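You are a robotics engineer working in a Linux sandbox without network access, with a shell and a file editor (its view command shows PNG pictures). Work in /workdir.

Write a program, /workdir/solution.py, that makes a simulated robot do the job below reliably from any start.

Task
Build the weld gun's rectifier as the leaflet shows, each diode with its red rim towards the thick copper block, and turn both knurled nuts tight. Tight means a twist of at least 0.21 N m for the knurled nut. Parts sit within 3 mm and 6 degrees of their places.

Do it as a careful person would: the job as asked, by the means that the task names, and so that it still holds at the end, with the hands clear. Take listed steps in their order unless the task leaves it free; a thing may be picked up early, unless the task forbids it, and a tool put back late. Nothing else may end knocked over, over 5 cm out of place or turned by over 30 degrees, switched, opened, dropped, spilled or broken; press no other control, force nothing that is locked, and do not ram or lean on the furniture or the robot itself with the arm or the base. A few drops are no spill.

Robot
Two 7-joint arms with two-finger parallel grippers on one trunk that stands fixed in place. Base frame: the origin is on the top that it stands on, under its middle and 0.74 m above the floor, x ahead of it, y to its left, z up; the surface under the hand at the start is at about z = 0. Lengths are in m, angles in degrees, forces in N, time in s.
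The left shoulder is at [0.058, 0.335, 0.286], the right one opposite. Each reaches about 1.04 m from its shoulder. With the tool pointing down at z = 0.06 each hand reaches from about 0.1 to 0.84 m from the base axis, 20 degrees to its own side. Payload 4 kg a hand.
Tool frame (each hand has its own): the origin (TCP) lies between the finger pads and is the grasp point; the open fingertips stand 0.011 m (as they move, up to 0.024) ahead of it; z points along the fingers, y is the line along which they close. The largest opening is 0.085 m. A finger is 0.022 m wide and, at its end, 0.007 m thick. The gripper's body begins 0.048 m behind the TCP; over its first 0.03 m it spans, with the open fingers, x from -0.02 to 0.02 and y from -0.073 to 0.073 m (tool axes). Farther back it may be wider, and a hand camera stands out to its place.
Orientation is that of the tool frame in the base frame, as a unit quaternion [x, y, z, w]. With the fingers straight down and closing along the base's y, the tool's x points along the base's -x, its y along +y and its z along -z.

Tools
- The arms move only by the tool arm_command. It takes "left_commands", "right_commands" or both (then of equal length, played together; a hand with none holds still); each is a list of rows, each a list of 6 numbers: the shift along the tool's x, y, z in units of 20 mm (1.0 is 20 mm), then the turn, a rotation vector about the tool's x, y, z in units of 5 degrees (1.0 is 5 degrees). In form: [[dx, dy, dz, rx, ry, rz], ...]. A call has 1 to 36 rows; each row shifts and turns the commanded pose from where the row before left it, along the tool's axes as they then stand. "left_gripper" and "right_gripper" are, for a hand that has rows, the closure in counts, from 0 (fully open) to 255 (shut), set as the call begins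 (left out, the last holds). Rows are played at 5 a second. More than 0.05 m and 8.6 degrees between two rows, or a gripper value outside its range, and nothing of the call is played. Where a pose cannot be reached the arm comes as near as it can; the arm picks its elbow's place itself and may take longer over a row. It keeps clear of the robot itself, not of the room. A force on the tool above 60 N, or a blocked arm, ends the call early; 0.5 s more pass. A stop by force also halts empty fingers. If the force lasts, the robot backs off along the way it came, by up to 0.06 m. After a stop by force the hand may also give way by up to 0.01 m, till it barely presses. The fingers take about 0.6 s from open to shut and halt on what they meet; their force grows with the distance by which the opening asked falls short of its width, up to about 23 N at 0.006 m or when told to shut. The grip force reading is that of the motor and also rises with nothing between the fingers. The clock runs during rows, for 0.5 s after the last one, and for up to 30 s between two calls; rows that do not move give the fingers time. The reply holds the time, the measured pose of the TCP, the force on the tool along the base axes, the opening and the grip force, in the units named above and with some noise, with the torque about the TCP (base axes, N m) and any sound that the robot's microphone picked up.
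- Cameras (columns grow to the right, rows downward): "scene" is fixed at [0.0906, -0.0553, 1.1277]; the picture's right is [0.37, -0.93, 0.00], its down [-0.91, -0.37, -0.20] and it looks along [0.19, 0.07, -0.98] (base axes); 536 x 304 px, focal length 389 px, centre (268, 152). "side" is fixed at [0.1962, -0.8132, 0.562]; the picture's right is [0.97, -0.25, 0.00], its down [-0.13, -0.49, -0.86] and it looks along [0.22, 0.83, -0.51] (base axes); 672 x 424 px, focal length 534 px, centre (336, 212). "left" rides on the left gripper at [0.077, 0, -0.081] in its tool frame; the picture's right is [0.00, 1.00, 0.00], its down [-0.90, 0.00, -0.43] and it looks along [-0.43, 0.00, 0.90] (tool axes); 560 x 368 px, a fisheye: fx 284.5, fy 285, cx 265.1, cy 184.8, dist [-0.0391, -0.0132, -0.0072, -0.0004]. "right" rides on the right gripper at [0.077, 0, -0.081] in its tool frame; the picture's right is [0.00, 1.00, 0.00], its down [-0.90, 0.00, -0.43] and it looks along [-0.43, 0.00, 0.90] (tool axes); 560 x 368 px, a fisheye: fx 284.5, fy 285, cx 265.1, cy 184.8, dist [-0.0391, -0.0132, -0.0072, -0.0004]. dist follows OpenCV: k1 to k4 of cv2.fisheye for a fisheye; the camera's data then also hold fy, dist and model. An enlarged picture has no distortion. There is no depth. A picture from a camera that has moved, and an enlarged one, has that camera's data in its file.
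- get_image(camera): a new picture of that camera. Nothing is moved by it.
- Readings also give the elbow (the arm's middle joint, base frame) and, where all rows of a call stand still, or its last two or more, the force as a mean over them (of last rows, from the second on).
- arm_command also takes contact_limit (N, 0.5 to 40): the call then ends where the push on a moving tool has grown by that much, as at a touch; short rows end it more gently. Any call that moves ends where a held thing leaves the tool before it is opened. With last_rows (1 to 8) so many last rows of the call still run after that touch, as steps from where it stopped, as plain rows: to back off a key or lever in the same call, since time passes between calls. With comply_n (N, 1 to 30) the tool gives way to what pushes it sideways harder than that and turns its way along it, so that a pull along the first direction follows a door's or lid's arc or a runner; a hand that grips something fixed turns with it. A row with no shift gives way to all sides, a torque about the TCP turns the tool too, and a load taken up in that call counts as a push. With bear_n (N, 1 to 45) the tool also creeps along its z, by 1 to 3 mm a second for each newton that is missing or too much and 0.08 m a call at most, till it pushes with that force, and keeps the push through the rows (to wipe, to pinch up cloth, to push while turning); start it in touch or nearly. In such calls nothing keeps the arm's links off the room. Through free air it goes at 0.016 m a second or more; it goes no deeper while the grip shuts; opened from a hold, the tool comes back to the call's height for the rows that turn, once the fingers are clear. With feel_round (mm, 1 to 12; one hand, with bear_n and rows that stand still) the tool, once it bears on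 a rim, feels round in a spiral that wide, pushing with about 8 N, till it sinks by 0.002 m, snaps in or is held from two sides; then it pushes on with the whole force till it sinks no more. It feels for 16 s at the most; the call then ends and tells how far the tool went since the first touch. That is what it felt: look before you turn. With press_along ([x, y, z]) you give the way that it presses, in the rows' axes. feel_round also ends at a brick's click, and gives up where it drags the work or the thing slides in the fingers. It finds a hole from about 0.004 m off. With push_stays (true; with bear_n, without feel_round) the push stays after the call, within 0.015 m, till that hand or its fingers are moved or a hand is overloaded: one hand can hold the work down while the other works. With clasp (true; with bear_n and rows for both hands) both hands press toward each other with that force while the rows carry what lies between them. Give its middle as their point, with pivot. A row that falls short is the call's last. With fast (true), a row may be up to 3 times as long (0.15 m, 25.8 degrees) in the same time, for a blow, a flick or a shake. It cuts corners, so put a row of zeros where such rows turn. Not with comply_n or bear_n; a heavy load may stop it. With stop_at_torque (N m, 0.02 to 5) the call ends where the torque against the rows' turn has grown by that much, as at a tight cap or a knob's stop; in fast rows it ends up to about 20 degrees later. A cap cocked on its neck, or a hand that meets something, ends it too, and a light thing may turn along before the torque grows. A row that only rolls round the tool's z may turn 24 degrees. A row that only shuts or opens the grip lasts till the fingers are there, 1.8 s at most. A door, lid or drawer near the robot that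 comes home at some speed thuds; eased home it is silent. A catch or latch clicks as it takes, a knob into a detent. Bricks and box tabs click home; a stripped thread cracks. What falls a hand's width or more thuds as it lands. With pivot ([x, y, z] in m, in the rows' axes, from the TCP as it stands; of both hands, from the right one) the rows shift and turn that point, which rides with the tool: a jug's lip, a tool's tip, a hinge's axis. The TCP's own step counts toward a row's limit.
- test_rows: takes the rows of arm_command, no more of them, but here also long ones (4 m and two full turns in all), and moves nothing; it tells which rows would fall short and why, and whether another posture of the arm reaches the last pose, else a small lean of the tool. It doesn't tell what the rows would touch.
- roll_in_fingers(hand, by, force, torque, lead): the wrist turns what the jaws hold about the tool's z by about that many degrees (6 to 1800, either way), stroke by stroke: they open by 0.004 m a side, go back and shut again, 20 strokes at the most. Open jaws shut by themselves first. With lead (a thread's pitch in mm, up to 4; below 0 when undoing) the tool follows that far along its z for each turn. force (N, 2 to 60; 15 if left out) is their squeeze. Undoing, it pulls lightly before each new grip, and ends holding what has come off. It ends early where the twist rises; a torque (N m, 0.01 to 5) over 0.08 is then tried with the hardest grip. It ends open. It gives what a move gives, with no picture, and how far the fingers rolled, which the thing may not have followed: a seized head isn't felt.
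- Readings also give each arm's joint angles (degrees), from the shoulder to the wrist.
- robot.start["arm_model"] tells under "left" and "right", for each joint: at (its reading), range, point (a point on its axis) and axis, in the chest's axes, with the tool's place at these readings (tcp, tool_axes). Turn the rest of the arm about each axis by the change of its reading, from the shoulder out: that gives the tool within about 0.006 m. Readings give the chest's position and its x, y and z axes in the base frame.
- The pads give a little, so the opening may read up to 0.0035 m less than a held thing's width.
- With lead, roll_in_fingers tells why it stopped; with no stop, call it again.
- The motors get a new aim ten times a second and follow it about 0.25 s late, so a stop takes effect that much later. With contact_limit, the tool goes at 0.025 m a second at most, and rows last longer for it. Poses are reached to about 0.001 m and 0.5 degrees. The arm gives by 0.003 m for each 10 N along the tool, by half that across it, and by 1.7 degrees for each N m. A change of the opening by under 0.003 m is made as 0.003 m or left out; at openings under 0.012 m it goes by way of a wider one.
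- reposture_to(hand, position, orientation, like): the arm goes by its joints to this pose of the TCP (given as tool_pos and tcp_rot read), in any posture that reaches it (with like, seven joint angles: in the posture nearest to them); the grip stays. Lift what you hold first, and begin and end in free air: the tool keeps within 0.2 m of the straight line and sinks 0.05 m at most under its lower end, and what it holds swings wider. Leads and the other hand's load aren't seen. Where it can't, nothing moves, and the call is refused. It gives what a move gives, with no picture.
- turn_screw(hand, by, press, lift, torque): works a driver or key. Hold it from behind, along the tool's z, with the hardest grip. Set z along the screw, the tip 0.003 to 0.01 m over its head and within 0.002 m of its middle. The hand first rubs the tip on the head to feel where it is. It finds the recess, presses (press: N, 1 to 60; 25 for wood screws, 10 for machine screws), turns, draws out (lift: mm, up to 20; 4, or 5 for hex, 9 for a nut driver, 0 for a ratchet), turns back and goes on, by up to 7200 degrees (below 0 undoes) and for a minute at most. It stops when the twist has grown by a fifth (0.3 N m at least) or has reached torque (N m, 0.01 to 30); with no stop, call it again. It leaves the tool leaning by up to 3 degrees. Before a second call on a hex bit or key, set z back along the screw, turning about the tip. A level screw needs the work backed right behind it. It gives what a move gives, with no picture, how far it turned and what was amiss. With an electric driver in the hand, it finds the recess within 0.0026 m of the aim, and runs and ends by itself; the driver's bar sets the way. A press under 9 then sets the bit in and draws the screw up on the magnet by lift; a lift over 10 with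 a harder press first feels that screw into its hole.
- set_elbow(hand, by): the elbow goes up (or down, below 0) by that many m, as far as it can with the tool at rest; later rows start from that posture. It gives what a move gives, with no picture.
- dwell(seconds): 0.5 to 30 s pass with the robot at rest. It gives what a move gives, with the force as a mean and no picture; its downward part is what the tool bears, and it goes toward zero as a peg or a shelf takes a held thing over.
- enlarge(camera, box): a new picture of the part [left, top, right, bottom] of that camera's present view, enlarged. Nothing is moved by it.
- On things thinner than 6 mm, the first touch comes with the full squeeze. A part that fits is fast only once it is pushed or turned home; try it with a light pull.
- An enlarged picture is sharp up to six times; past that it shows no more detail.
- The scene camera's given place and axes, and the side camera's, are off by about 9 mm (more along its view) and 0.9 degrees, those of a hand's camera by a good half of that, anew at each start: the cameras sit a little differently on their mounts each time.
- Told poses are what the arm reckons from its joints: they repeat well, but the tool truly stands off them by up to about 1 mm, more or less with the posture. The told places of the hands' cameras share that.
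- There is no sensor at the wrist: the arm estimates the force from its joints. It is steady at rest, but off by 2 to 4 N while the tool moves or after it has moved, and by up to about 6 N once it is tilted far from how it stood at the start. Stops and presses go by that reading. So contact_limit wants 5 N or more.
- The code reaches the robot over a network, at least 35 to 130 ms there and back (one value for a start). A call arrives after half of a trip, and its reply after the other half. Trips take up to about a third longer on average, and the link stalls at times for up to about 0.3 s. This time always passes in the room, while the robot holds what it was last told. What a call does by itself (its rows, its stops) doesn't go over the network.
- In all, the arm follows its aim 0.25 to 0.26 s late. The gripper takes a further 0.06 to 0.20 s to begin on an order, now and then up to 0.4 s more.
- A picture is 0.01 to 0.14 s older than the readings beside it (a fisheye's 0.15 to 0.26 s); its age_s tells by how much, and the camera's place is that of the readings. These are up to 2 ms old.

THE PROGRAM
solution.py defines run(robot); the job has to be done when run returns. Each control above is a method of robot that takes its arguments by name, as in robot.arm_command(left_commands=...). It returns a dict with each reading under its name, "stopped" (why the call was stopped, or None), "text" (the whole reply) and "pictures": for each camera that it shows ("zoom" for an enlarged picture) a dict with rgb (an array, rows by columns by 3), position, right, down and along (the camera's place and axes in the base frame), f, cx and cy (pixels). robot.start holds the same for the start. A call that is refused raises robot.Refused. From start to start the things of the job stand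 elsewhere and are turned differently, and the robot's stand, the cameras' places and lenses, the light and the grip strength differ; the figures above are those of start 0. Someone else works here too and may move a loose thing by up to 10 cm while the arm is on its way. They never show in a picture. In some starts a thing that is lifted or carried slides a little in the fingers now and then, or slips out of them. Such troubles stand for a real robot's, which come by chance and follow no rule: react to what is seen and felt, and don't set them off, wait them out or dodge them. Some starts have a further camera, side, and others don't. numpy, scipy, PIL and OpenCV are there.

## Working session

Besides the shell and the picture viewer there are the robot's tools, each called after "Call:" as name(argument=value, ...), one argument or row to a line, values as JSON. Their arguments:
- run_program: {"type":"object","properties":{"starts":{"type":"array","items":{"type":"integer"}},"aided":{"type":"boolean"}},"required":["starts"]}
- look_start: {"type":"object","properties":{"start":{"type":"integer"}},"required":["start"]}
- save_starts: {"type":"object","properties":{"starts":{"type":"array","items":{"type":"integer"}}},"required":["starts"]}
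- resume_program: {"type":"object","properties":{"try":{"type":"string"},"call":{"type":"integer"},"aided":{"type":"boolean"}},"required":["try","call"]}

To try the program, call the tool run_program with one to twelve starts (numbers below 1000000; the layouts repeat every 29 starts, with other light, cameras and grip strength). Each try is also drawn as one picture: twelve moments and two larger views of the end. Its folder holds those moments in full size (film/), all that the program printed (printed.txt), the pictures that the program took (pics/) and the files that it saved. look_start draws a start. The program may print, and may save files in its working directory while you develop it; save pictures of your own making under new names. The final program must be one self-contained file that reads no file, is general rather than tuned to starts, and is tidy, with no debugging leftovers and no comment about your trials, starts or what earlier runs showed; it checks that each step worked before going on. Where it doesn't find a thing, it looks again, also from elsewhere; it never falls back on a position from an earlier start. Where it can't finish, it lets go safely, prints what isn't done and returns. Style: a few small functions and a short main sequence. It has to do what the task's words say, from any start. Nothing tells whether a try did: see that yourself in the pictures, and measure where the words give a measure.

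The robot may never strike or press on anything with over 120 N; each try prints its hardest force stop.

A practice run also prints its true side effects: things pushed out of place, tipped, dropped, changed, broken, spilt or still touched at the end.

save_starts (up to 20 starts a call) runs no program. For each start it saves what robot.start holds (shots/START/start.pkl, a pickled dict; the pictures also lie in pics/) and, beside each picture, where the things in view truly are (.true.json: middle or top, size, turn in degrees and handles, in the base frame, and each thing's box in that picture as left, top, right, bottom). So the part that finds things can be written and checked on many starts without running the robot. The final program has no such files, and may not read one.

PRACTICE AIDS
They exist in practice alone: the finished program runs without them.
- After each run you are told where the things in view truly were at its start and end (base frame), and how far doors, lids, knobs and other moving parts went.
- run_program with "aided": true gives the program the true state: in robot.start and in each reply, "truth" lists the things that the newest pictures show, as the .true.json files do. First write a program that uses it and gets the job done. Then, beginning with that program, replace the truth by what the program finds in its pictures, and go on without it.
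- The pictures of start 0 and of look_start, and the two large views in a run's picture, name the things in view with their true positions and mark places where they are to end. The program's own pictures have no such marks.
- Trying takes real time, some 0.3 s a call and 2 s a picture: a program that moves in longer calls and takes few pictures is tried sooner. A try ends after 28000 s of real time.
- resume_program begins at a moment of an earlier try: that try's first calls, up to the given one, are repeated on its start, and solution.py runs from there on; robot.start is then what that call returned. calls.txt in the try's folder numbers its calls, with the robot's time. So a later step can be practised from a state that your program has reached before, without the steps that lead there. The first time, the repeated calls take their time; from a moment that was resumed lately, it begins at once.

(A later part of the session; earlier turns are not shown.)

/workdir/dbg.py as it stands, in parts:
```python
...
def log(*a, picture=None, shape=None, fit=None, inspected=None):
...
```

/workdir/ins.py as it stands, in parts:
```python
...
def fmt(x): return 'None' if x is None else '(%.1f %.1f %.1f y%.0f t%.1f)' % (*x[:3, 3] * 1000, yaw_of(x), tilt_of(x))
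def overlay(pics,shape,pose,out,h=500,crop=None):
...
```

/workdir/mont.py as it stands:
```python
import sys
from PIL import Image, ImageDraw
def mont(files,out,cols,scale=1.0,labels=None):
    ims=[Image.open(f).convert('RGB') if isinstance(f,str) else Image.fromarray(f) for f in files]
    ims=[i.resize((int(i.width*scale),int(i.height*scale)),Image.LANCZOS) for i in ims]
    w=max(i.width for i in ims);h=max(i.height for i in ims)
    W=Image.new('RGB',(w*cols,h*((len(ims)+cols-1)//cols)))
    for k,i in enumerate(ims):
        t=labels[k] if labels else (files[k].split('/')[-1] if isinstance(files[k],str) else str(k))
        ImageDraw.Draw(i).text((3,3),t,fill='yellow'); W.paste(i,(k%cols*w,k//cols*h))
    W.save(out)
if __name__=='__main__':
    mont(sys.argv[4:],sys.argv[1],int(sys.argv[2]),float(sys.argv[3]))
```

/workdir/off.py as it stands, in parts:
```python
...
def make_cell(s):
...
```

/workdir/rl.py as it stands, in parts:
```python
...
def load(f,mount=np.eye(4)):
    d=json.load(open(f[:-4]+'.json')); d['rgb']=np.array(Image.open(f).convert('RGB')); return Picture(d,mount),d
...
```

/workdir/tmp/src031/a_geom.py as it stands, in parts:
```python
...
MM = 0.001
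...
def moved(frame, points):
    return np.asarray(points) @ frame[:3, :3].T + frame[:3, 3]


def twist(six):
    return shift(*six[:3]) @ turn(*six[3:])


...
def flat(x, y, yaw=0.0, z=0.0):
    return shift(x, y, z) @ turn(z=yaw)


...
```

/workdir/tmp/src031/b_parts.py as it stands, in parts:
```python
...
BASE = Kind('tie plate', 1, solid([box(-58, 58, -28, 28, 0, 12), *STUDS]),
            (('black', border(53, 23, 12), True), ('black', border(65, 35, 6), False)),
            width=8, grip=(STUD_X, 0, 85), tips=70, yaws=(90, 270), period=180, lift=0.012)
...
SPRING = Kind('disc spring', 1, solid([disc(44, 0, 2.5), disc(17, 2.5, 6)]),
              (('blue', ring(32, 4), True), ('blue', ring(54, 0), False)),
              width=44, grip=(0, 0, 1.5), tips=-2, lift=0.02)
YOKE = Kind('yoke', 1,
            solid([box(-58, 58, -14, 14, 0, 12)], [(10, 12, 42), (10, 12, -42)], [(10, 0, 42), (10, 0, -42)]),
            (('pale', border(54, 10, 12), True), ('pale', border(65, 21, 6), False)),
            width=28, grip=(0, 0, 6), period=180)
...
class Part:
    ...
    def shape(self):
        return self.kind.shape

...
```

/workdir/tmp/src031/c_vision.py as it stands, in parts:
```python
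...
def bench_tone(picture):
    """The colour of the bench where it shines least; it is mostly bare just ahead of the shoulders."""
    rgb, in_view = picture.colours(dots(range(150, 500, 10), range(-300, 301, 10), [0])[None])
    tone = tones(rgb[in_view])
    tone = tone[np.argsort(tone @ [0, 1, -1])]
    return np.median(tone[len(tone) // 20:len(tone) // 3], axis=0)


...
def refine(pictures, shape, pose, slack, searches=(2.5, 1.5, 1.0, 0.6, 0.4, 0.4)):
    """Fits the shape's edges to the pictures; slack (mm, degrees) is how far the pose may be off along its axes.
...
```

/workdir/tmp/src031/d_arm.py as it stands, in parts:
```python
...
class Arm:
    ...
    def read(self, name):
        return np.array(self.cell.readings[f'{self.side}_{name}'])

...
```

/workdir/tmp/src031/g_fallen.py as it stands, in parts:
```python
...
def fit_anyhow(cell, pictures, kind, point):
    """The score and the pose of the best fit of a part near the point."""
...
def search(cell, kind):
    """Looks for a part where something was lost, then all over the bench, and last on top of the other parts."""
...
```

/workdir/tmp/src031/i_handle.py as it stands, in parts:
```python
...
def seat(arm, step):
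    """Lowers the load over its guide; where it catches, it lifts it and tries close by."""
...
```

Call:
run_program(
  starts=[157,159],
)

```text
start 157: the program ran to its end; ended at 1251 s after 870 calls; force stops 0; side effects: rs diode0 is still touched; picture: runs/032_start157/film.png
truly, at the start (base frame, m): tie plate middle [0.328, 0.094, 0.056], turned -31.0 degrees; insulating sleeve middle [0.235, 0.219, 0.043], turned -90.0 degrees; insulating sleeve middle [0.235, 0.171, 0.043], turned -90.0 degrees; insulating board middle [0.43, 0.25, 0.016], turned -90.0 degrees; thin copper plate middle [0.135, 0.2, 0.006], turned 90.0 degrees; welding diode middle [0.334, 0.281, 0.007], turned -174.0 degrees; thick copper block middle [0.325, -0.119, 0.008], turned 153.0 degrees; welding diode middle [0.315, -0.013, 0.007], turned 19.0 degrees; thin copper plate middle [0.25, 0.411, 0.006], turned -81.0 degrees; thrust puck middle [0.385, -0.231, 0.007], turned 119.0 degrees; disc spring middle [0.43, -0.085, 0.017], turned -90.0 degrees; steel yoke middle [0.24, -0.311, 0.006], turned 97.0 degrees; knurled nut middle [0.203, 0.048, 0.009], turned -52.0 degrees; knurled nut middle [0.368, -0.302, 0.009], turned 49.0 degrees; leaflet middle [0.626, -0.069, 0.133], turned -93.0 degrees
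truly, at the end (base frame, m): tie plate middle [0.322, 0.089, 0.056], turned -31.0 degrees; insulating sleeve middle [0.357, 0.068, 0.05], turned -98.0 degrees; insulating sleeve middle [0.285, 0.11, 0.05], turned -98.0 degrees; insulating board middle [0.322, 0.09, 0.015], turned 149.0 degrees; thin copper plate middle [0.135, 0.2, 0.006], turned 90.0 degrees; welding diode middle [0.319, 0.088, 0.034], turned -105.0 degrees; thick copper block middle [0.325, -0.119, 0.008], turned 153.0 degrees; welding diode middle [0.315, -0.013, 0.007], turned 19.0 degrees; thin copper plate middle [0.313, 0.078, 0.023], turned 149.0 degrees; thrust puck middle [0.385, -0.231, 0.007], turned 119.0 degrees; disc spring middle [0.43, -0.085, 0.017], turned -90.0 degrees; steel yoke middle [0.24, -0.311, 0.006], turned 97.0 degrees; knurled nut middle [0.203, 0.048, 0.009], turned -52.0 degrees; knurled nut middle [0.368, -0.302, 0.009], turned 49.0 degrees; leaflet middle [0.626, -0.069, 0.133], turned -93.0 degrees
EXC TimeoutError('cap')

start 159: the program ran to its end; ended at 1257 s after 613 calls; force stops 0; side effects: none; picture: runs/032_start159/film.png
truly, at the start (base frame, m): tie plate middle [0.548, 0.076, 0.056], turned 95.0 degrees; insulating sleeve middle [0.769, 0.115, 0.043], turned -180.0 degrees; insulating sleeve middle [0.721, 0.115, 0.043], turned -180.0 degrees; insulating board middle [0.797, -0.078, 0.016], turned -180.0 degrees; thin copper plate middle [0.762, 0.212, 0.006], turned 166.0 degrees; welding diode middle [0.647, 0.027, 0.007], turned -100.0 degrees; thick copper block middle [0.237, 0.257, 0.008], turned 135.0 degrees; welding diode middle [0.303, -0.112, 0.007], turned 103.0 degrees; thin copper plate middle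 [0.978, 0.042, 0.006], turned -61.0 degrees; thrust puck middle [0.697, -0.079, 0.007], turned 93.0 degrees; disc spring middle [0.465, -0.08, 0.017], turned 180.0 degrees; steel yoke middle [0.56, -0.063, 0.006], turned -65.0 degrees; knurled nut middle [0.209, 0.151, 0.009], turned -90.0 degrees; knurled nut middle [0.525, 0.2, 0.009], turned -92.0 degrees; leaflet middle [0.628, -0.282, 0.133], turned -167.0 degrees
truly, at the end (base frame, m): tie plate middle [0.548, 0.076, 0.056], turned 95.0 degrees; insulating sleeve middle [0.544, 0.118, 0.05], turned 169.0 degrees; insulating sleeve middle [0.552, 0.034, 0.05], turned 169.0 degrees; insulating board middle [0.549, 0.075, 0.015], turned -85.0 degrees; thin copper plate middle [0.536, 0.075, 0.023], turned 95.0 degrees; welding diode middle [0.548, 0.076, 0.032], turned -126.0 degrees; thick copper block middle [0.561, 0.078, 0.047], turned 95.0 degrees; welding diode middle [0.549, 0.077, 0.058], turned 80.0 degrees; thin copper plate middle [0.537, 0.075, 0.071], turned 95.0 degrees; thrust puck middle [0.549, 0.077, 0.08], turned 128.0 degrees; disc spring middle [0.549, 0.077, 0.085], turned -160.0 degrees; steel yoke middle [0.548, 0.075, 0.094], turned -86.0 degrees; knurled nut middle [0.209, 0.151, 0.009], turned -90.0 degrees; knurled nut middle [0.552, 0.034, 0.113], turned 141.0 degrees; leaflet middle [0.628, -0.282, 0.133], turned -167.0 degrees
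EXC TimeoutError('cap')
```

```bash
cd /workdir; cp tmp/final031.py solution.py; awk '$1>=300 && $1<=520' runs/032_start157/log.txt | cut -c1-170
```

```text
305  go r (250.7 399.2 98.1 y99.2 t10.0) elbow 0.02 [ 71  69 -12  28   7  74  23] 
305   see r thin copper plate (237.6 408.8 0.1 y-80.9 t0.0) d [3.1 0.6 0.1 | -0.0 -0.0 -0.1] score 0.60 #85
307   see r thin copper plate (237.8 407.2 0.2 y-80.8 t0.0) d [1.6 -0.1 0.2 | -0.0 0.0 0.0] score 0.48 #86
315  grip r thin copper plate 72.200 (249.6 408.4 19.3 y98.9 t10.3) [-0.7 -1.2  1.8] 
316   see r thin copper plate (236.1 407.9 31.8 y-80.9 t0.3) d [-1.0 -0.8 2.3 | -0.2 -0.1 -0.1] score 0.90 #87
324  go r (319.2 84.5 142.1 y-31.2 t10.3) elbow 0.07 [ 83  36  29  93  -8  55 -85] 
324   see r thin copper plate (326.0 93.5 124.2 y148.8 t1.0) d [0.4 1.3 -0.2 | 0.2 1.0 -0.1] score 0.83 #88
324   see r tie plate (327.5 94.6 -0.0 y149.0 t0.0) d [-0.3 -0.2 -0.0 | -0.0 -0.0 -0.0] score 0.67 #89
329   see r thin copper plate (327.6 94.8 92.4 y148.9 t0.2) d [-0.2 -0.2 -0.0 | 0.0 -0.0 -0.0] score 0.82 #90
329   see r tie plate (326.9 94.8 1.8 y149.0 t0.0) tips d [0.6 0.1 0.0 | 0.0 0.0 0.1] score 1.00 #91
337   see r thin copper plate (326.5 95.0 81.4 y149.1 t0.2) d [0.1 0.2 -0.2 | 0.1 -0.0 -0.0] score 0.82 #92
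337  seat thin copper plate True 64.863 (326.5 95.0 81.4 y149.1 t0.2) [-1.3  0.6 -3.4] 
343  low r (327.7 94.7 18.8 y149.0 t0.6) [-0.2  0.9 -1.7] 
343   see r thin copper plate (327.3 95.0 18.7 y149.2 t0.5) d [0.5 0.0 -0.2 | -0.1 -0.0 0.2] score 0.79 #93
343  seat thin copper plate True 2.150 (327.3 95.0 18.7 y149.2 t0.5) [-0.2  0.9 -1.7] 
348   see r thin copper plate (328.1 94.3 17.3 y149.1 t1.0) d [-1.0 0.1 0.8 | 0.3 1.0 -0.1] score 0.80 #94
348 PICK diode right (332.5 279.6 22.9 y60.0 t0.0) lean 0 0.012 
359  go r (332.5 279.6 102.9 y60.0 t0.0) elbow 0.00 [67 60  5 46 -4 75 -4] 
359   see r diode (332.5 280.3 0.1 y60.0 t0.0) d [0.6 0.3 0.1 | 0.0 0.0 0.0] score 0.95 #95
361   see r diode (332.3 279.9 0.1 y60.0 t0.0) d [-0.4 0.1 0.1 | 0.0 0.0 0.0] score 0.91 #96
368  grip r diode 47.600 (332.3 279.2 23.5 y59.9 t0.1) [0.4 1.8 0.3] 
370   see r diode (332.4 280.8 31.8 y60.0 t0.3) d [0.8 0.8 2.0 | 0.1 0.3 0.0] score 0.90 #97
375  go r (325.3 94.1 146.5 y-1.1 t0.2) elbow 0.05 [ 71  35  20  90 -14  58 -48] 
375   see r diode (325.7 94.1 125.8 y-0.9 t0.7) d [-1.2 -1.0 -0.1 | 0.0 -0.8 0.0] score 0.84 #98
375   see r tie plate (326.4 94.3 0.1 y148.8 t0.0) d [0.2 0.8 0.1 | 0.0 0.0 -0.2] score 0.53 #99
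375   see r thin copper plate (327.6 93.8 16.9 y148.8 t0.0) d [0.0 -0.0 0.4 | 0.0 -0.0 -0.0] score 0.65 #100
385   see r diode (326.8 93.9 31.4 y-0.9 t0.2) d [0.1 0.3 -0.1 | 0.0 0.1 -0.0] score 0.84 #101
385   see r tie plate (326.9 94.4 0.2 y148.9 t0.0) d [-0.4 -0.4 0.2 | -0.0 -0.0 0.0] score 0.44 #102
393   see r diode (327.7 93.6 26.8 y-0.9 t0.3) d [0.2 -0.2 -0.0 | 0.1 -0.2 -0.0] score 0.83 #103
393  seat diode True 2.344 (327.7 93.6 26.8 y-0.9 t0.3) [-0.5  0.7  1.1] 
394   see r diode (328.2 93.2 34.6 y-0.9 t0.6) d [0.2 -0.0 0.1 | 0.0 -0.3 -0.0] score 0.87 #104
394   see r tie plate (327.1 94.3 -0.0 y148.7 t0.0) d [-0.4 -0.1 -0.0 | -0.0 -0.0 -0.2] score 0.49 #105
399   see r diode (328.3 94.0 26.9 y-1.4 t0.7) d [0.2 0.1 -0.0 | -0.0 -0.8 0.0] score 0.90 #106
399  seat diode True 2.408 (328.3 94.0 26.9 y-1.4 t0.7) [ 0.7 -0.4  1.5] 
400   see r diode (328.4 93.9 34.8 y-1.4 t0.7) d [-0.0 0.1 0.1 | 0.0 -0.1 -0.0] score 0.92 #107
400   see r tie plate (326.9 94.3 -0.4 y148.7 t0.0) d [0.2 0.1 -0.4 | -0.0 -0.0 0.0] score 0.49 #108
409   see r diode (328.5 93.4 27.2 y-1.4 t0.9) d [-0.0 -0.1 0.1 | 0.1 -0.8 0.0] score 0.91 #109
409  seat diode True 2.737 (328.5 93.4 27.2 y-1.4 t0.9) [1.  2.3 2.7] 
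410   see r diode (330.3 93.6 34.5 y-1.3 t1.2) d [0.6 -0.1 0.3 | 0.1 -0.3 0.0] score 0.91 #110
410   see r tie plate (326.5 94.0 0.0 y148.2 t0.0) d [0.2 0.5 0.0 | 0.0 -0.0 -0.4] score 0.48 #111
418   see r diode (327.6 93.6 27.7 y-1.9 t1.3) d [0.4 0.4 0.2 | 0.0 -0.9 0.0] score 0.90 #112
418  seat diode True 3.156 (327.6 93.6 27.7 y-1.9 t1.3) [1.7 1.1 0.5] 
420   see r diode (327.5 92.9 34.8 y-1.9 t1.6) d [0.3 -0.4 0.3 | -0.0 -0.4 -0.0] score 0.91 #113
420   see r tie plate (326.6 93.8 -0.0 y148.0 t0.0) d [-0.3 0.0 -0.0 | 0.0 0.0 -0.2] score 0.45 #114
424   see r diode (328.2 94.1 29.6 y-1.9 t0.1) d [-0.1 0.2 0.3 | 0.0 0.0 0.0] score 0.90 #115
424  seat diode True 5.081 (328.2 94.1 29.6 y-1.9 t0.1) [-0.2 -1.2  0. ] 
425   see r diode (327.7 94.9 34.6 y-1.9 t0.1) d [0.4 -0.3 0.1 | -0.0 -0.1 0.0] score 0.90 #116
425   see r tie plate (326.4 93.8 0.0 y148.0 t0.0) d [0.2 0.2 0.0 | 0.0 0.0 -0.1] score 0.45 #117
433   see r diode (327.3 92.1 28.0 y-1.8 t1.7) d [0.2 0.4 -0.4 | 0.0 -1.7 0.0] score 0.92 #118
433  seat diode True 3.527 (327.3 92.1 28.0 y-1.8 t1.7) [1.4 1.1 1.4] 
434   see r diode (326.8 91.8 34.1 y-1.8 t1.8) d [-0.1 -0.1 0.2 | 0.1 -0.1 -0.0] score 0.91 #119
434   see r tie plate (326.4 93.5 0.0 y148.5 t0.0) d [-0.2 0.2 0.0 | -0.0 0.0 0.4] score 0.43 #120
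438   see r diode (328.7 94.0 30.6 y-1.3 t0.2) d [0.5 0.4 0.4 | 0.0 0.2 -0.0] score 0.87 #121
438  seat diode True 6.102 (328.7 94.0 30.6 y-1.3 t0.2) [-0.5  0.  -0.5] 
440   see r diode (329.5 94.2 35.2 y-1.3 t0.2) d [-0.2 -0.4 -0.3 | -0.0 -0.1 -0.0] score 0.89 #122
440   see r tie plate (326.3 93.2 0.1 y148.9 t0.0) d [-0.1 0.2 0.1 | 0.0 0.0 0.1] score 0.41 #123
444   see r diode (327.0 92.1 28.2 y-0.8 t1.5) d [0.1 -0.0 0.1 | 0.1 -1.2 -0.0] score 0.90 #124
444  seat diode True 3.717 (327.0 92.1 28.2 y-0.8 t1.5) [0.7 1.1 1.9] 
446   see r diode (326.2 91.6 34.3 y-0.8 t1.5) d [0.0 0.1 0.0 | -0.0 -0.2 -0.0] score 0.90 #125
446   see r tie plate (326.4 93.2 -0.1 y149.1 t0.0) d [-0.0 -0.2 -0.1 | 0.0 -0.0 -0.1] score 0.42 #126
454   see r diode (328.1 92.0 28.2 y-1.2 t1.3) d [0.1 -0.0 -0.0 | 0.1 -1.1 0.0] score 0.89 #127
454  seat diode True 3.697 (328.1 92.0 28.2 y-1.2 t1.3) [-0.7  2.1  0.3] 
455   see r diode (328.8 91.7 34.4 y-1.2 t1.5) d [0.3 0.0 -0.0 | -0.0 -0.1 0.0] score 0.89 #128
455   see r tie plate (326.4 93.2 0.2 y149.1 t0.0) d [-0.1 0.0 0.2 | 0.0 -0.0 -0.0] score 0.43 #129
459   see r diode (326.9 93.4 29.7 y-1.0 t1.6) d [0.3 -0.1 0.1 | 0.0 -1.5 0.0] score 0.87 #130
459  seat diode True 5.222 (326.9 93.4 29.7 y-1.0 t1.6) [-0.1  0.7  1.1] 
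460 TROUBLE the diode does not go down to its place 
463 ASIDE 0 (400.0 0.0 0.0 y75.0 t0.0) (399.6 -0.1 20.1 y74.9 t10.2) 
474  go r (399.6 -0.1 50.1 y74.9 t10.2) elbow 0.00 [48 46  1 91  6 53 24] 
478  low r (400.1 0.6 3.4 y75.2 t0.3) [1.  0.7 0.9] 
486  go r (283.3 120.3 240.0 y147.8 t0.0) elbow 0.05 [ 51  31 -21  80  12  71  75] 
486   see r tie plate (325.0 94.6 0.0 y149.6 t0.0) d [2.0 -0.5 0.0 | -0.0 -0.0 0.5] score 0.41 #131
486 PICK diode right (400.0 0.0 22.9 y45.0 t0.0) lean 0 0.008 
494  go r (400.0 0.0 102.9 y45.0 t0.0) elbow 0.01 [47 36  5 98 -4 47  5] 
494   see r diode (398.3 -0.5 0.0 y45.0 t0.0) d [-1.6 0.9 0.0 | 0.0 0.0 0.0] score 0.94 #132
495   see r diode (397.9 -0.7 0.0 y45.0 t0.0) d [-0.4 0.2 0.0 | 0.0 0.0 0.0] score 0.88 #133
506  grip r diode 47.200 (396.6 -0.7 23.4 y45.4 t0.3) [ 0.8 -0.4 -0.1] 
508   see r diode (397.0 0.2 31.7 y45.0 t0.4) d [-0.1 0.4 1.9 | 0.3 0.3 0.0] score 0.88 #134
512  go r (324.1 94.2 146.4 y-0.2 t0.6) elbow 0.04 [ 69  35  17  90 -11  57 -49] 
512   see r diode (325.1 93.9 125.3 y-0.9 t0.5) d [-0.4 -0.7 -0.2 | 0.0 -0.7 -0.0] score 0.84 #135
512   see r tie plate (323.8 92.7 0.0 y150.2 t0.0) d [0.1 2.1 0.0 | 0.0 -0.0 0.8] score 0.45 #136
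512   see r thin copper plate (325.7 92.8 17.5 y149.5 t0.0) d [-0.3 -0.1 1.0 | -0.0 -0.0 -0.0] score 0.56 #137
```

```bash
cd /workdir && grep -n "mount\|TROUBLE\|PICK\|ASIDE" runs/032_start157/log.txt | cut -c1-150; P=runs/031_start159/pics; python3 mont.py tmp/m.png 5 0.5 $P/510_zoom.png $P/516_zoom.png $P/524_zoom.png $P/526_zoom.png $P/528_zoom.png $P/535_zoom.png $P/537_zoom.png $P/552_zoom.png $P/565_zoom.png $P/567_zoom.png $P/598_zoom.png $P/600_zoom.png $P/626_zoom.png $P/628_zoom.png $P/656_zoom.png $P/658_zoom.png $P/686_zoom.png $P/688_zoom.png $P/716_zoom.png $P/718_zoom.png
```

```text
23:49   mount [ 0.    1.64 -5.92 -0.47  0.07  0.06] 0.170 
26:54   mount [ 0.35  3.19 -4.41 -0.59  0.12  0.11] 0.120 
29:56   mount [-2.33  6.4  -6.54 -0.19  0.52  0.24] 0.327 
32:61   mount [-2.79  4.23 -5.3  -0.46  0.67  0.06] 0.459 
35:66   mount [-2.88  4.95 -5.53 -0.38  0.65  0.17] 0.494 
38:68   mount [-2.91  5.02 -5.33 -0.36  0.66  0.09] 0.458 
41:73   mount [-2.63  4.94 -4.58 -0.34  0.57  0.33] 0.465 
44:76   mount [-2.62  4.9  -4.12 -0.33  0.57  0.29] 0.454 
48:86   mount [-0.    0.17 -1.13 -0.25  0.07  0.03] 0.210 
51:91   mount [-0.23  5.33  3.41 -0.83 -0.    0.01] 0.172 
54:94   mount [-1.13  9.53  4.57 -0.11  0.13  0.1 ] 0.178 
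57:99   mount [-1.05  9.5   4.66 -0.12  0.12  0.09] 0.162 
60:104   mount [-1.31  9.56  4.82 -0.1   0.17  0.06] 0.161 
63:106   mount [-1.32  9.55  4.83 -0.1   0.17  0.06] 0.147 
66:111   mount [-1.45  9.55  4.82 -0.11  0.22 -0.05] 0.140 
69:114   mount [-1.4   9.51  5.14 -0.1   0.2  -0.05] 0.168 
106:149 PICK sleeve right (233.8 217.3 74.7 y75.0 t0.0) lean 0 0.009 
123:202 PICK sleeve right (233.9 169.3 74.7 y75.0 t0.0) lean 0 0.008 
140:245 PICK insulating board right (428.9 248.4 33.3 y90.1 t0.0) lean 0 0.011 
157:294 PICK thin copper plate right (248.5 412.9 19.3 y99.2 t10.0) lean 10 0.011 
174:348 PICK diode right (332.5 279.6 22.9 y60.0 t0.0) lean 0 0.012 
224:460 TROUBLE the diode does not go down to its place 
225:463 ASIDE 0 (400.0 0.0 0.0 y75.0 t0.0) (399.6 -0.1 20.1 y74.9 t10.2) 
230:486 PICK diode right (400.0 0.0 22.9 y45.0 t0.0) lean 0 0.008 
280:600 TROUBLE the diode does not go down to its place 
281:602 ASIDE 0 (400.0 0.0 0.0 y30.0 t0.0) (400.2 0.4 19.6 y30.3 t12.9) 
286:627 PICK diode right (400.0 0.0 22.9 y45.0 t0.0) lean 0 0.008 
336:733 TROUBLE the diode does not go down to its place 
337:735 ASIDE 0 (400.0 0.0 0.0 y-90.0 t0.0) (400.0 0.2 20.2 y-89.9 t12.3) 
342:762 PICK diode right (400.0 0.0 22.9 y45.0 t0.0) lean 0 0.008 
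392:879 TROUBLE the diode does not go down to its place 
393:882 ASIDE 0 (400.0 0.0 0.0 y0.0 t0.0) (400.8 0.3 19.3 y-0.3 t16.1) 
398:905 PICK diode right (400.0 0.0 22.9 y45.0 t0.0) lean 0 0.008 
448:1026 TROUBLE the diode does not go down to its place 
449:1028 ASIDE 0 (400.0 0.0 0.0 y30.0 t0.0) (399.4 -0.6 19.3 y30.3 t9.1) 
454:1047 PICK diode right (400.0 0.0 22.9 y45.0 t0.0) lean 0 0.008 
504:1157 TROUBLE the diode does not go down to its place 
505:1159 ASIDE 0 (400.0 0.0 0.0 y-15.0 t0.0) (399.3 0.2 20.0 y-14.7 t6.8) 
510:1179 PICK diode right (400.0 0.0 22.9 y45.0 t0.0) lean 0 0.008 
```

View /workdir/tmp/m.png

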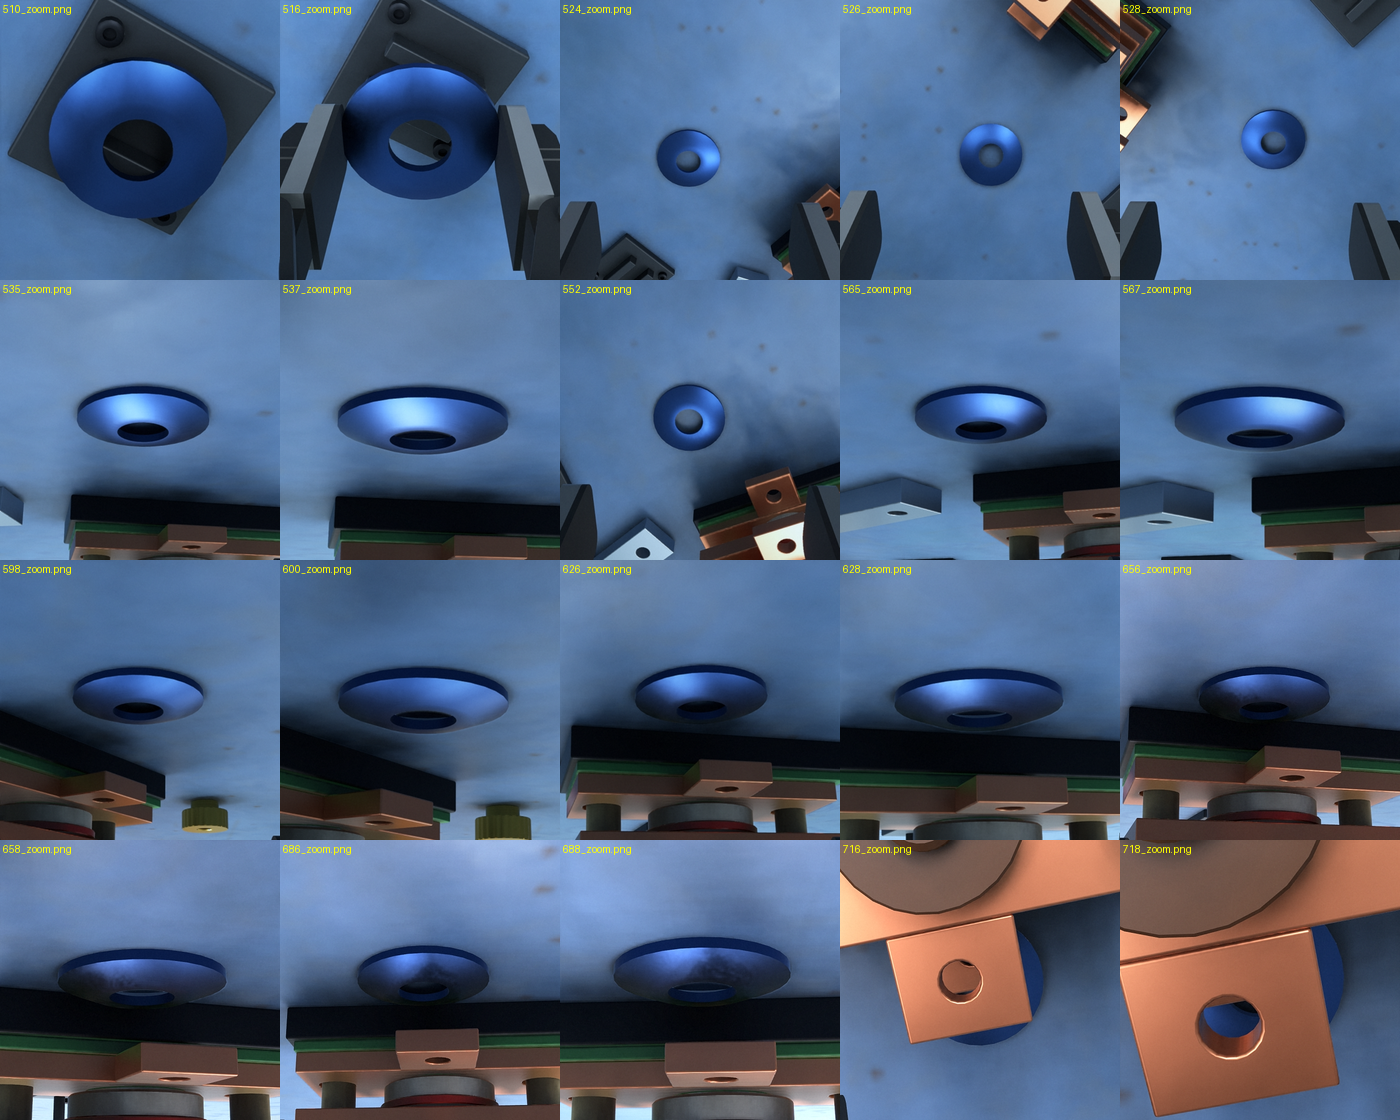

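```bash
cd /workdir && sed -n 8,46p runs/032_start157/log.txt | grep -v " go " | cut -c1-150; cat > tmp/cs.py <<'E'
import glob,re,numpy as np
for run in sorted(glob.glob('/workdir/runs/02[6-9]_*')+glob.glob('/workdir/runs/032_*')):
    try: L=open(run+'/log.txt').read().split('\n')
    except: continue
    side=None; res={}; dz={'l':[],'r':[]}; cal={}; seat={'l':[],'r':[]}
    for i,l in enumerate(L):
        m=re.search(r' see (\w) ([a-z ]+) \(',l)
        if m: side=m.group(1); kind=m.group(2)
        if ' mount ' in l: res[side]=float(l.split()[-1]); cal[side]=kind.split()[-1]
        if ' grip ' in l and i+1<len(L) and ' see ' in L[i+1] and 'sleeve' not in l and 'nut' not in l:
            d=re.search(r'd \[(\S+) (\S+) (\S+) \|',L[i+1])
            if d: dz[l.split()[2]].append(float(d.group(3)))
        m=re.search(r' seat (diode|turned diode|thrust puck|disc spring) True (\S+)',l)
        if m: seat[side].append(float(m.group(2)))
    print(run.split('/')[-1],' | '.join('%s %s res %.2f dz %s seat %s'%(s,cal.get(s),res.get(s,-1),'%.1f'%np.median(dz[s]) if dz[s] else '-',' '.join('%.1f'%x for x in seat[s][:6])) for s in 'rl'))
E
python3 tmp/cs.py
```

```text
38 leaflet (537.5 -66.7 0.0 y-2.0 t0.0) 0.277 
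42   see r tie plate (334.4 97.0 0.5 y149.3 t0.9) d [0.7 0.7 0.5 | -0.8 0.2 -3.7] score 0.74 #1
42   see r thick copper block (325.8 -126.3 -6.5 y-27.2 t1.3) d [-1.5 0.4 -6.5 | 0.9 1.0 -0.2] score 0.74 #2
42   see r thin copper plate (241.0 416.8 -1.6 y-80.6 t1.2) d [-2.8 0.6 -1.6 | 0.7 1.0 0.4] score 0.78 #3
42   see r insulating board (435.5 257.0 13.0 y90.4 t1.1) d [2.3 0.5 -1.0 | -0.5 -1.0 0.4] score 0.99 #4
42   see r diode (321.4 -9.5 -2.4 y-0.0 t0.7) d [-0.3 1.0 -2.4 | 0.0 -0.7 -0.0] score 0.92 #5
42   see r diode (338.6 285.8 0.5 y-0.0 t1.0) d [0.4 -0.4 0.5 | 0.3 -0.9 0.0] score 0.83 #6
42   see r yoke (246.6 -310.6 -11.3 y97.7 t2.4) d [-1.9 3.3 -11.3 | -1.0 2.2 -1.3] score 0.96 #7
42   see r thrust puck (393.1 -227.8 -1.6 y-0.0 t0.3) d [-1.0 -0.7 -1.6 | 0.3 -0.0 -0.0] score 0.82 #8
42   see r disc spring (437.3 -81.2 11.9 y0.0 t0.3) d [-2.7 -1.5 -2.1 | -0.3 -0.1 0.0] score 0.91 #9
49   see r yoke (243.0 -310.0 -7.2 y96.6 t2.1) d [1.1 3.5 -7.2 | -2.1 -0.4 -1.1] score 0.83 #10
49   mount [ 0.    1.64 -5.92 -0.47  0.07  0.06] 0.170 
54   see r yoke (239.6 -314.3 0.0 y96.6 t0.4) d [-3.3 3.6 0.0 | -0.2 -0.4 -0.2] score 0.97 #11
54   mount [ 0.35  3.19 -4.41 -0.59  0.12  0.11] 0.120 
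56   see r yoke (237.5 -311.1 -5.2 y96.6 t2.5) d [0.8 2.4 -5.2 | 2.4 -0.4 -0.1] score 0.82 #12
56   mount [-2.33  6.4  -6.54 -0.19  0.52  0.24] 0.327 
61   see r yoke (240.9 -311.7 4.0 y96.4 t1.7) d [-0.2 -1.0 4.0 | -1.7 -0.4 -0.3] score 0.98 #13
61   mount [-2.79  4.23 -5.3  -0.46  0.67  0.06] 0.459 
66   see r yoke (238.8 -311.5 -2.6 y97.0 t2.2) d [0.5 0.7 -2.6 | 2.1 0.7 0.1] score 0.81 #14
66   mount [-2.88  4.95 -5.53 -0.38  0.65  0.17] 0.494 
68   see r yoke (239.9 -311.5 1.2 y96.9 t0.8) d [0.2 -0.3 1.2 | 0.5 0.6 0.1] score 0.97 #15
68   mount [-2.91  5.02 -5.33 -0.36  0.66  0.09] 0.458 
73   see r yoke (239.7 -311.1 0.9 y96.3 t1.7) d [0.6 -0.2 0.9 | -1.3 -1.0 -0.7] score 0.99 #16
73   mount [-2.63  4.94 -4.58 -0.34  0.57  0.33] 0.465 
76   see r yoke (239.6 -312.1 0.1 y97.4 t1.5) d [-0.5 -0.0 0.1 | -0.8 1.3 0.8] score 0.85 #17
76   mount [-2.62  4.9  -4.12 -0.33  0.57  0.29] 0.454 
028_start133 r block res 0.15 dz 0.0 seat 0.9 | l board res 0.21 dz 0.2 seat 0.5 -0.0 0.7
028_start134 r block res 0.14 dz 0.6 seat 1.9 1.4 | l board res 0.12 dz 0.0 seat 0.7 -0.4
028_start135 r yoke res 0.32 dz 0.5 seat 1.8 1.5 | l plate res 0.30 dz -0.5 seat -1.1 0.6
028_start136 r None res -1.00 dz - seat  | l None res -1.00 dz - seat 
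028_start137 r yoke res 0.32 dz 0.2 seat 1.7 1.4 | l board res 0.20 dz -0.4 seat 0.9 1.4
028_start138 r plate res 0.27 dz 0.2 seat 5.6 5.7 6.1 6.0 9.8 6.5 | l board res 0.22 dz - seat 
028_start139 r yoke res 0.24 dz 0.3 seat 0.8 1.7 | l board res 0.22 dz -0.1 seat -0.0 -0.3
028_start140 r block res 0.19 dz 0.2 seat 0.7 -0.2 0.8 | l board res 0.20 dz 0.1 seat 1.4
028_start141 r yoke res 0.20 dz - seat  | l board res 0.22 dz 0.5 seat 1.6
028_start142 r block res 0.14 dz - seat  | l board res 0.24 dz 0.1 seat 1.2
028_start143 r plate res 0.21 dz 0.5 seat 1.8 1.6 0.9 | l board res 0.16 dz 0.0 seat 0.4
028_start144 r plate res 0.17 dz 0.1 seat 0.8 0.7 -0.2 1.1 | l board res 0.17 dz 0.2 seat 
029_start145 r yoke res 0.24 dz 0.8 seat 1.6 1.6 1.9 | l board res 0.30 dz -0.3 seat -0.1
029_start146 r block res 0.16 dz 0.7 seat -0.1 0.6 | l board res 0.20 dz 0.1 seat 0.9 0.1
029_start147 r yoke res 0.42 dz 0.2 seat 1.5 0.3 1.0 | l plate res 0.27 dz 0.1 seat 0.4
029_start148 r yoke res 0.17 dz 0.6 seat 1.5 0.9 | l board res 0.16 dz -0.2 seat 0.2 -0.3
029_start149 r block res 0.20 dz 0.2 seat 0.9 0.2 | l board res 0.17 dz -0.1 seat -0.0 0.8
029_start150 r yoke res 0.21 dz 0.5 seat 1.9 1.0 1.1 | l board res 0.17 dz -0.8 seat -0.2
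029_start151 r block res 0.21 dz 0.6 seat 0.5 1.7 1.4 | l board res 0.16 dz 0.1 seat 0.6
029_start152 r plate res 0.19 dz 0.5 seat 0.9 1.3 0.8 | l board res 0.23 dz -0.0 seat 0.3
029_start153 r block res 0.25 dz - seat  | l board res 0.17 dz 0.2 seat 
029_start154 r block res 0.30 dz -0.5 seat  | l board res 0.24 dz 0.1 seat 0.5 -0.1 1.2 0.6
029_start155 r plate res 0.20 dz 0.2 seat 6.9 7.3 4.0 7.6 5.8 6.5 | l board res 0.22 dz 0.1 seat 0.6
029_start156 r block res 0.25 dz -0.1 seat 1.1 | l board res 0.23 dz 0.0 seat 0.8 0.4 1.0
032_start157 r yoke res 0.45 dz 2.1 seat 2.3 2.4 2.7 3.2 5.1 3.5 | l board res 0.17 dz - seat 
032_start159 r yoke res 0.24 dz 0.6 seat 1.8 0.9 1.6 | l block res 0.17 dz 0.1 seat 0.8
```

```bash
cd /workdir && cat tmp/b3.py | head -30; grep -n "mount" runs/032_start159/log.txt | sed -n '8p;16p'; grep -h "INSPECT disc" runs/0*/log.txt | cut -c1-120; grep -l "INSPECT disc" runs/0*/log.txt
```

```text
exec(open('/workdir/ins.py').read())
from multiprocessing import Pool
cv2.setNumThreads(1)
cases=[]
for f in sorted(glob.glob(sys.argv[1]+'/log.txt')):
    for l in open(f):
        m=re.search(r'INSPECT ([a-z ]+) \[.*\] (\S+) \(.*#(\d+)',l)
        if m: cases.append((f[:-7]+'insp%03d.pkl'%int(m.group(3)),float(m.group(2))))
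def one(cs):
    c,pics,kind,pt,pose=load_insp(cs[0]); t=time.time()
    if kind is TURNED_DIODE: kind=DIODE
    sc,p=fit_anyhow(c,pics,kind,pt)
    return '%s %-8s (%4.0f %4.0f) %.2f -> %.2f %s %s %.0fs'%(cs[0][14:17]+cs[0][-7:-4],kind.name.split()[-1],*pt[:2]*1000,cs[1],sc,fmt(p),'' if max(sc,cs[1])<.4 else fmt(pose),time.time()-t)
print(len(cases))
with Pool(2) as P:
    for r in P.imap(one,cases,1): print(r,flush=True)
44:76   mount [ 2.9   1.51 -9.03 -0.09  0.16 -0.63] 0.242 
70:118   mount [-2.    2.05 -1.78 -0.39 -0.03  0.4 ] 0.166 
```

```bash
cd /workdir && cat > tmp/cs2.py <<'E'
import glob,re,numpy as np
for run in sorted(glob.glob('/workdir/runs/02[4-9]_*')):
    try: L=open(run+'/log.txt').read().split('\n')
    except: continue
    cur=[];kind=None;dz=None
    for i,l in enumerate(L):
        if ' grip ' in l and i+1<len(L) and ' see ' in L[i+1]:
            d=re.search(r'd \[(\S+) (\S+) (\S+) \|',L[i+1]); dz=d and d.group(3)
        m=re.search(r' seat (diode|turned diode|thrust puck|disc spring) (\w+) (\S+) \(.* t(\S+)\)',l)
        if m: kind=m.group(1); cur.append('%.1f/t%.0f'%(float(m.group(3)),float(m.group(4)))); z=dz
        elif cur and ('PICK' in l or 'TROUBLE' in l):
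            if len(cur)>1 or 'TROUBLE' in l: print(run.split('/')[-1],kind,'dz',z,' '.join(cur),l[:60] if 'TROUBLE' in l else 'ok')
            cur=[]
E
python3 tmp/cs2.py; grep -h " seat " runs/029*/log.txt | awk '{k=$3; for(i=3;i<=NF;i++) if($i=="True"||$i=="False"){v=$(i+1); k=$(i-1)}; if (v<8) a[k]=a[k]" "sprintf("%.1f",v)} END{for(k in a) print k, a[k]}'
```

```text
028_start135 disc spring dz 0.3 0.6/t0 716 TROUBLE the yoke cannot be brought within reach 
028_start138 diode dz -0.4 5.6/t1 5.7/t0 6.1/t0 6.0/t0 9.8/t0 6.5/t0 7.4/t1 9.8/t1 6.4/t0 7.0/t5 516 TROUBLE the diode does not go down to its place 
028_start138 diode dz 0.4 5.6/t1 5.5/t1 5.7/t0 5.7/t1 5.9/t0 5.8/t0 5.8/t0 5.1/t1 5.1/t0 5.0/t0 641 TROUBLE the diode does not go down to its place 
028_start138 diode dz -0.1 5.1/t0 7.2/t1 5.6/t1 5.5/t1 6.0/t0 5.5/t1 5.8/t0 9.8/t0 5.8/t0 7.7/t0 819 TROUBLE the diode does not go down to its place 
028_start138 diode dz 0.4 5.5/t1 5.4/t1 5.2/t1 5.2/t1 5.2/t0 5.7/t0 5.5/t0 5.5/t0 5.9/t1 5.3/t1 950 TROUBLE the diode does not go down to its place 
028_start138 diode dz 0.7 5.5/t1 5.3/t1 5.2/t1 5.3/t0 5.6/t0 5.5/t0 7.8/t0 5.9/t0 9.7/t2 5.7/t0 1083 TROUBLE the diode does not go down to its place 
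028_start138 diode dz 0.2 7.2/t1 5.8/t1 7.0/t1 6.0/t0 7.1/t0 6.2/t0 7.8/t0 6.0/t0 6.3/t0 6.0/t0 1267 TROUBLE the diode does not go down to its place 
028_start138 diode dz 0.2 5.9/t1 5.9/t1 6.0/t1 5.8/t1 5.7/t1 5.6/t1 6.0/t0 5.5/t0 8.1/t10 8.7/t0 1399 TROUBLE the diode does not go down to its place 
029_start155 diode dz -0.6 3.3/t10 6.9/t0 7.3/t0 4.0/t0 7.6/t0 5.8/t0 6.5/t0 4.0/t0 4.1/t0 7.5/t0 540 TROUBLE the diode does not go down to its place 
yoke  0.1 0.2 0.2 8.0 -0.6 0.3 0.8 0.4 -0.5 0.2 0.1 -0.9
nut  0.8 0.8 0.5 0.7 0.8 0.3 0.6 0.5 2.4 1.0 0.2 3.3 3.1 4.2 0.5 1.0 0.2 0.8 0.4 0.4 0.4 -0.1 0.1 1.1 0.5
puck  -0.1 0.1 0.3 -0.3 -0.0 -0.2 1.7 0.8 1.2 -0.2 0.4
block  2.0 0.9 0.9 1.1 0.6 1.6 1.0 0.9 0.8 1.0 0.5
board  3.4 3.0 1.8 2.6 2.8 4.1 2.6 0.9 0.8 2.3 1.2
diode  1.6 1.6 -0.1 0.9 1.5 0.4 1.5 0.2 0.9 0.2 1.9 1.0 0.6 0.5 0.9 1.3 0.5 -0.1 3.3 6.9 7.3 4.0 7.6 5.8 6.5 4.0 4.1 7.5 1.7 0.1 1.1 0.8
plate  1.5 1.4 0.9 0.3 1.2 0.9 1.0 -0.5 1.2 0.3 1.4 0.6 0.9 0.9 0.9 0.1 0.4 1.0 1.1 0.5 0.1 1.1
spring  1.9 0.6 1.0 0.9 0.8 1.1 1.4 0.3 0.6 0.6 1.0
sleeve  0.1 1.5 1.4 1.6 1.9 2.1 1.3 1.6 1.0 1.8 1.7 1.8 1.0 -0.2 1.8 1.9 0.1 1.5 -0.2 0.9 1.1 1.2 1.2 1.4
```

```bash
cd /workdir && cat > tmp/sp.py <<'E'
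exec(open('/workdir/rl.py').read())
P='runs/031_start159/pics/'
mount=twist(np.array([2.9,1.51,-9.03,-0.09,0.16,-0.63])*[MM,MM,MM,1,1,1])
f=[f for f in sorted(glob.glob(P+'*_right.png')) if not f.split('/')[-1].startswith('000')][0]; bench=bench_tone(load(f)[0])
c=make_cell(14); c.parts=[p for p in c.parts if p.kind in (BASE,YOKE)]
def get(ns):
    pics=[]
    for n in ns:
        p,d=load(P+'%d_zoom.png'%n,mount); p.bench=bench; pics.append(p)
    return pics
if __name__=='__main__':
  for ns in ((524,526,528),(552,555,558),(584,586,589),(614,616,618)):
    pics=get(ns)
    p0=pics[0]; ray=p0.frame[:3,2]; pt=p0.frame[:3,3]-ray*(p0.frame[2,3]-.01)/ray[2]
    for k in range(2):
        sc,pose=fit_anyhow(c,pics,SPRING,pt); print(ns,pt*1000,'%.2f'%sc,fmt(pose))
    mid=moved(pose,SPRING.shape.middle)
    for face in (np.eye(4),SPRING.over):
        q,e=refine(pics,SPRING.shape,flat(*mid[:2])@face,(4,4,4,6,6,0),(4,2.5,1.5,1,.6,.4)); print('   ',fmt(q),'%.2f'%e)
    overlay(pics,SPRING.shape,pose,'tmp/sp%d.png'%ns[0],400,.032)
E
python3 tmp/sp.py; python3 mont.py tmp/m.png 1 1 tmp/sp524.png tmp/sp552.png tmp/sp584.png
```

```text
(524, 526, 528) [426.434  41.41   10.   ] 0.90 (426.9 23.7 1.5 y0 t0.3)
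(524, 526, 528) [426.434  41.41   10.   ] 0.92 (426.9 23.7 4.0 y132 t179.4)
    (426.9 23.7 1.5 y0 t0.3) 0.90
    (427.3 23.4 4.2 y-180 t177.2) 0.85
(552, 555, 558) [463.555  47.25   10.   ] 0.99 (459.4 33.5 3.3 y-177 t178.7)
(552, 555, 558) [463.555  47.25   10.   ] 0.99 (459.3 33.5 3.4 y178 t178.7)
    (459.4 33.6 1.0 y0 t0.5) 0.90
    (459.3 33.6 3.5 y180 t179.1) 0.97
(584, 586, 589) [479.012  40.307  10.   ] 0.91 (473.3 31.6 3.9 y120 t179.1)
(584, 586, 589) [479.012  40.307  10.   ] 0.90 (473.2 31.6 3.9 y178 t179.0)
    (473.3 31.7 1.3 y0 t0.2) 0.81
    (473.3 31.6 3.9 y180 t179.1) 0.91
(614, 616, 618) [473.731  61.73   10.   ] 0.90 (484.5 50.4 4.1 y-176 t178.9)
(614, 616, 618) [473.731  61.73   10.   ] 0.91 (484.5 50.4 4.1 y-168 t179.0)
    (484.6 50.4 1.3 y0 t0.6) 0.78
    (484.5 50.4 4.1 y180 t179.0) 0.88
```

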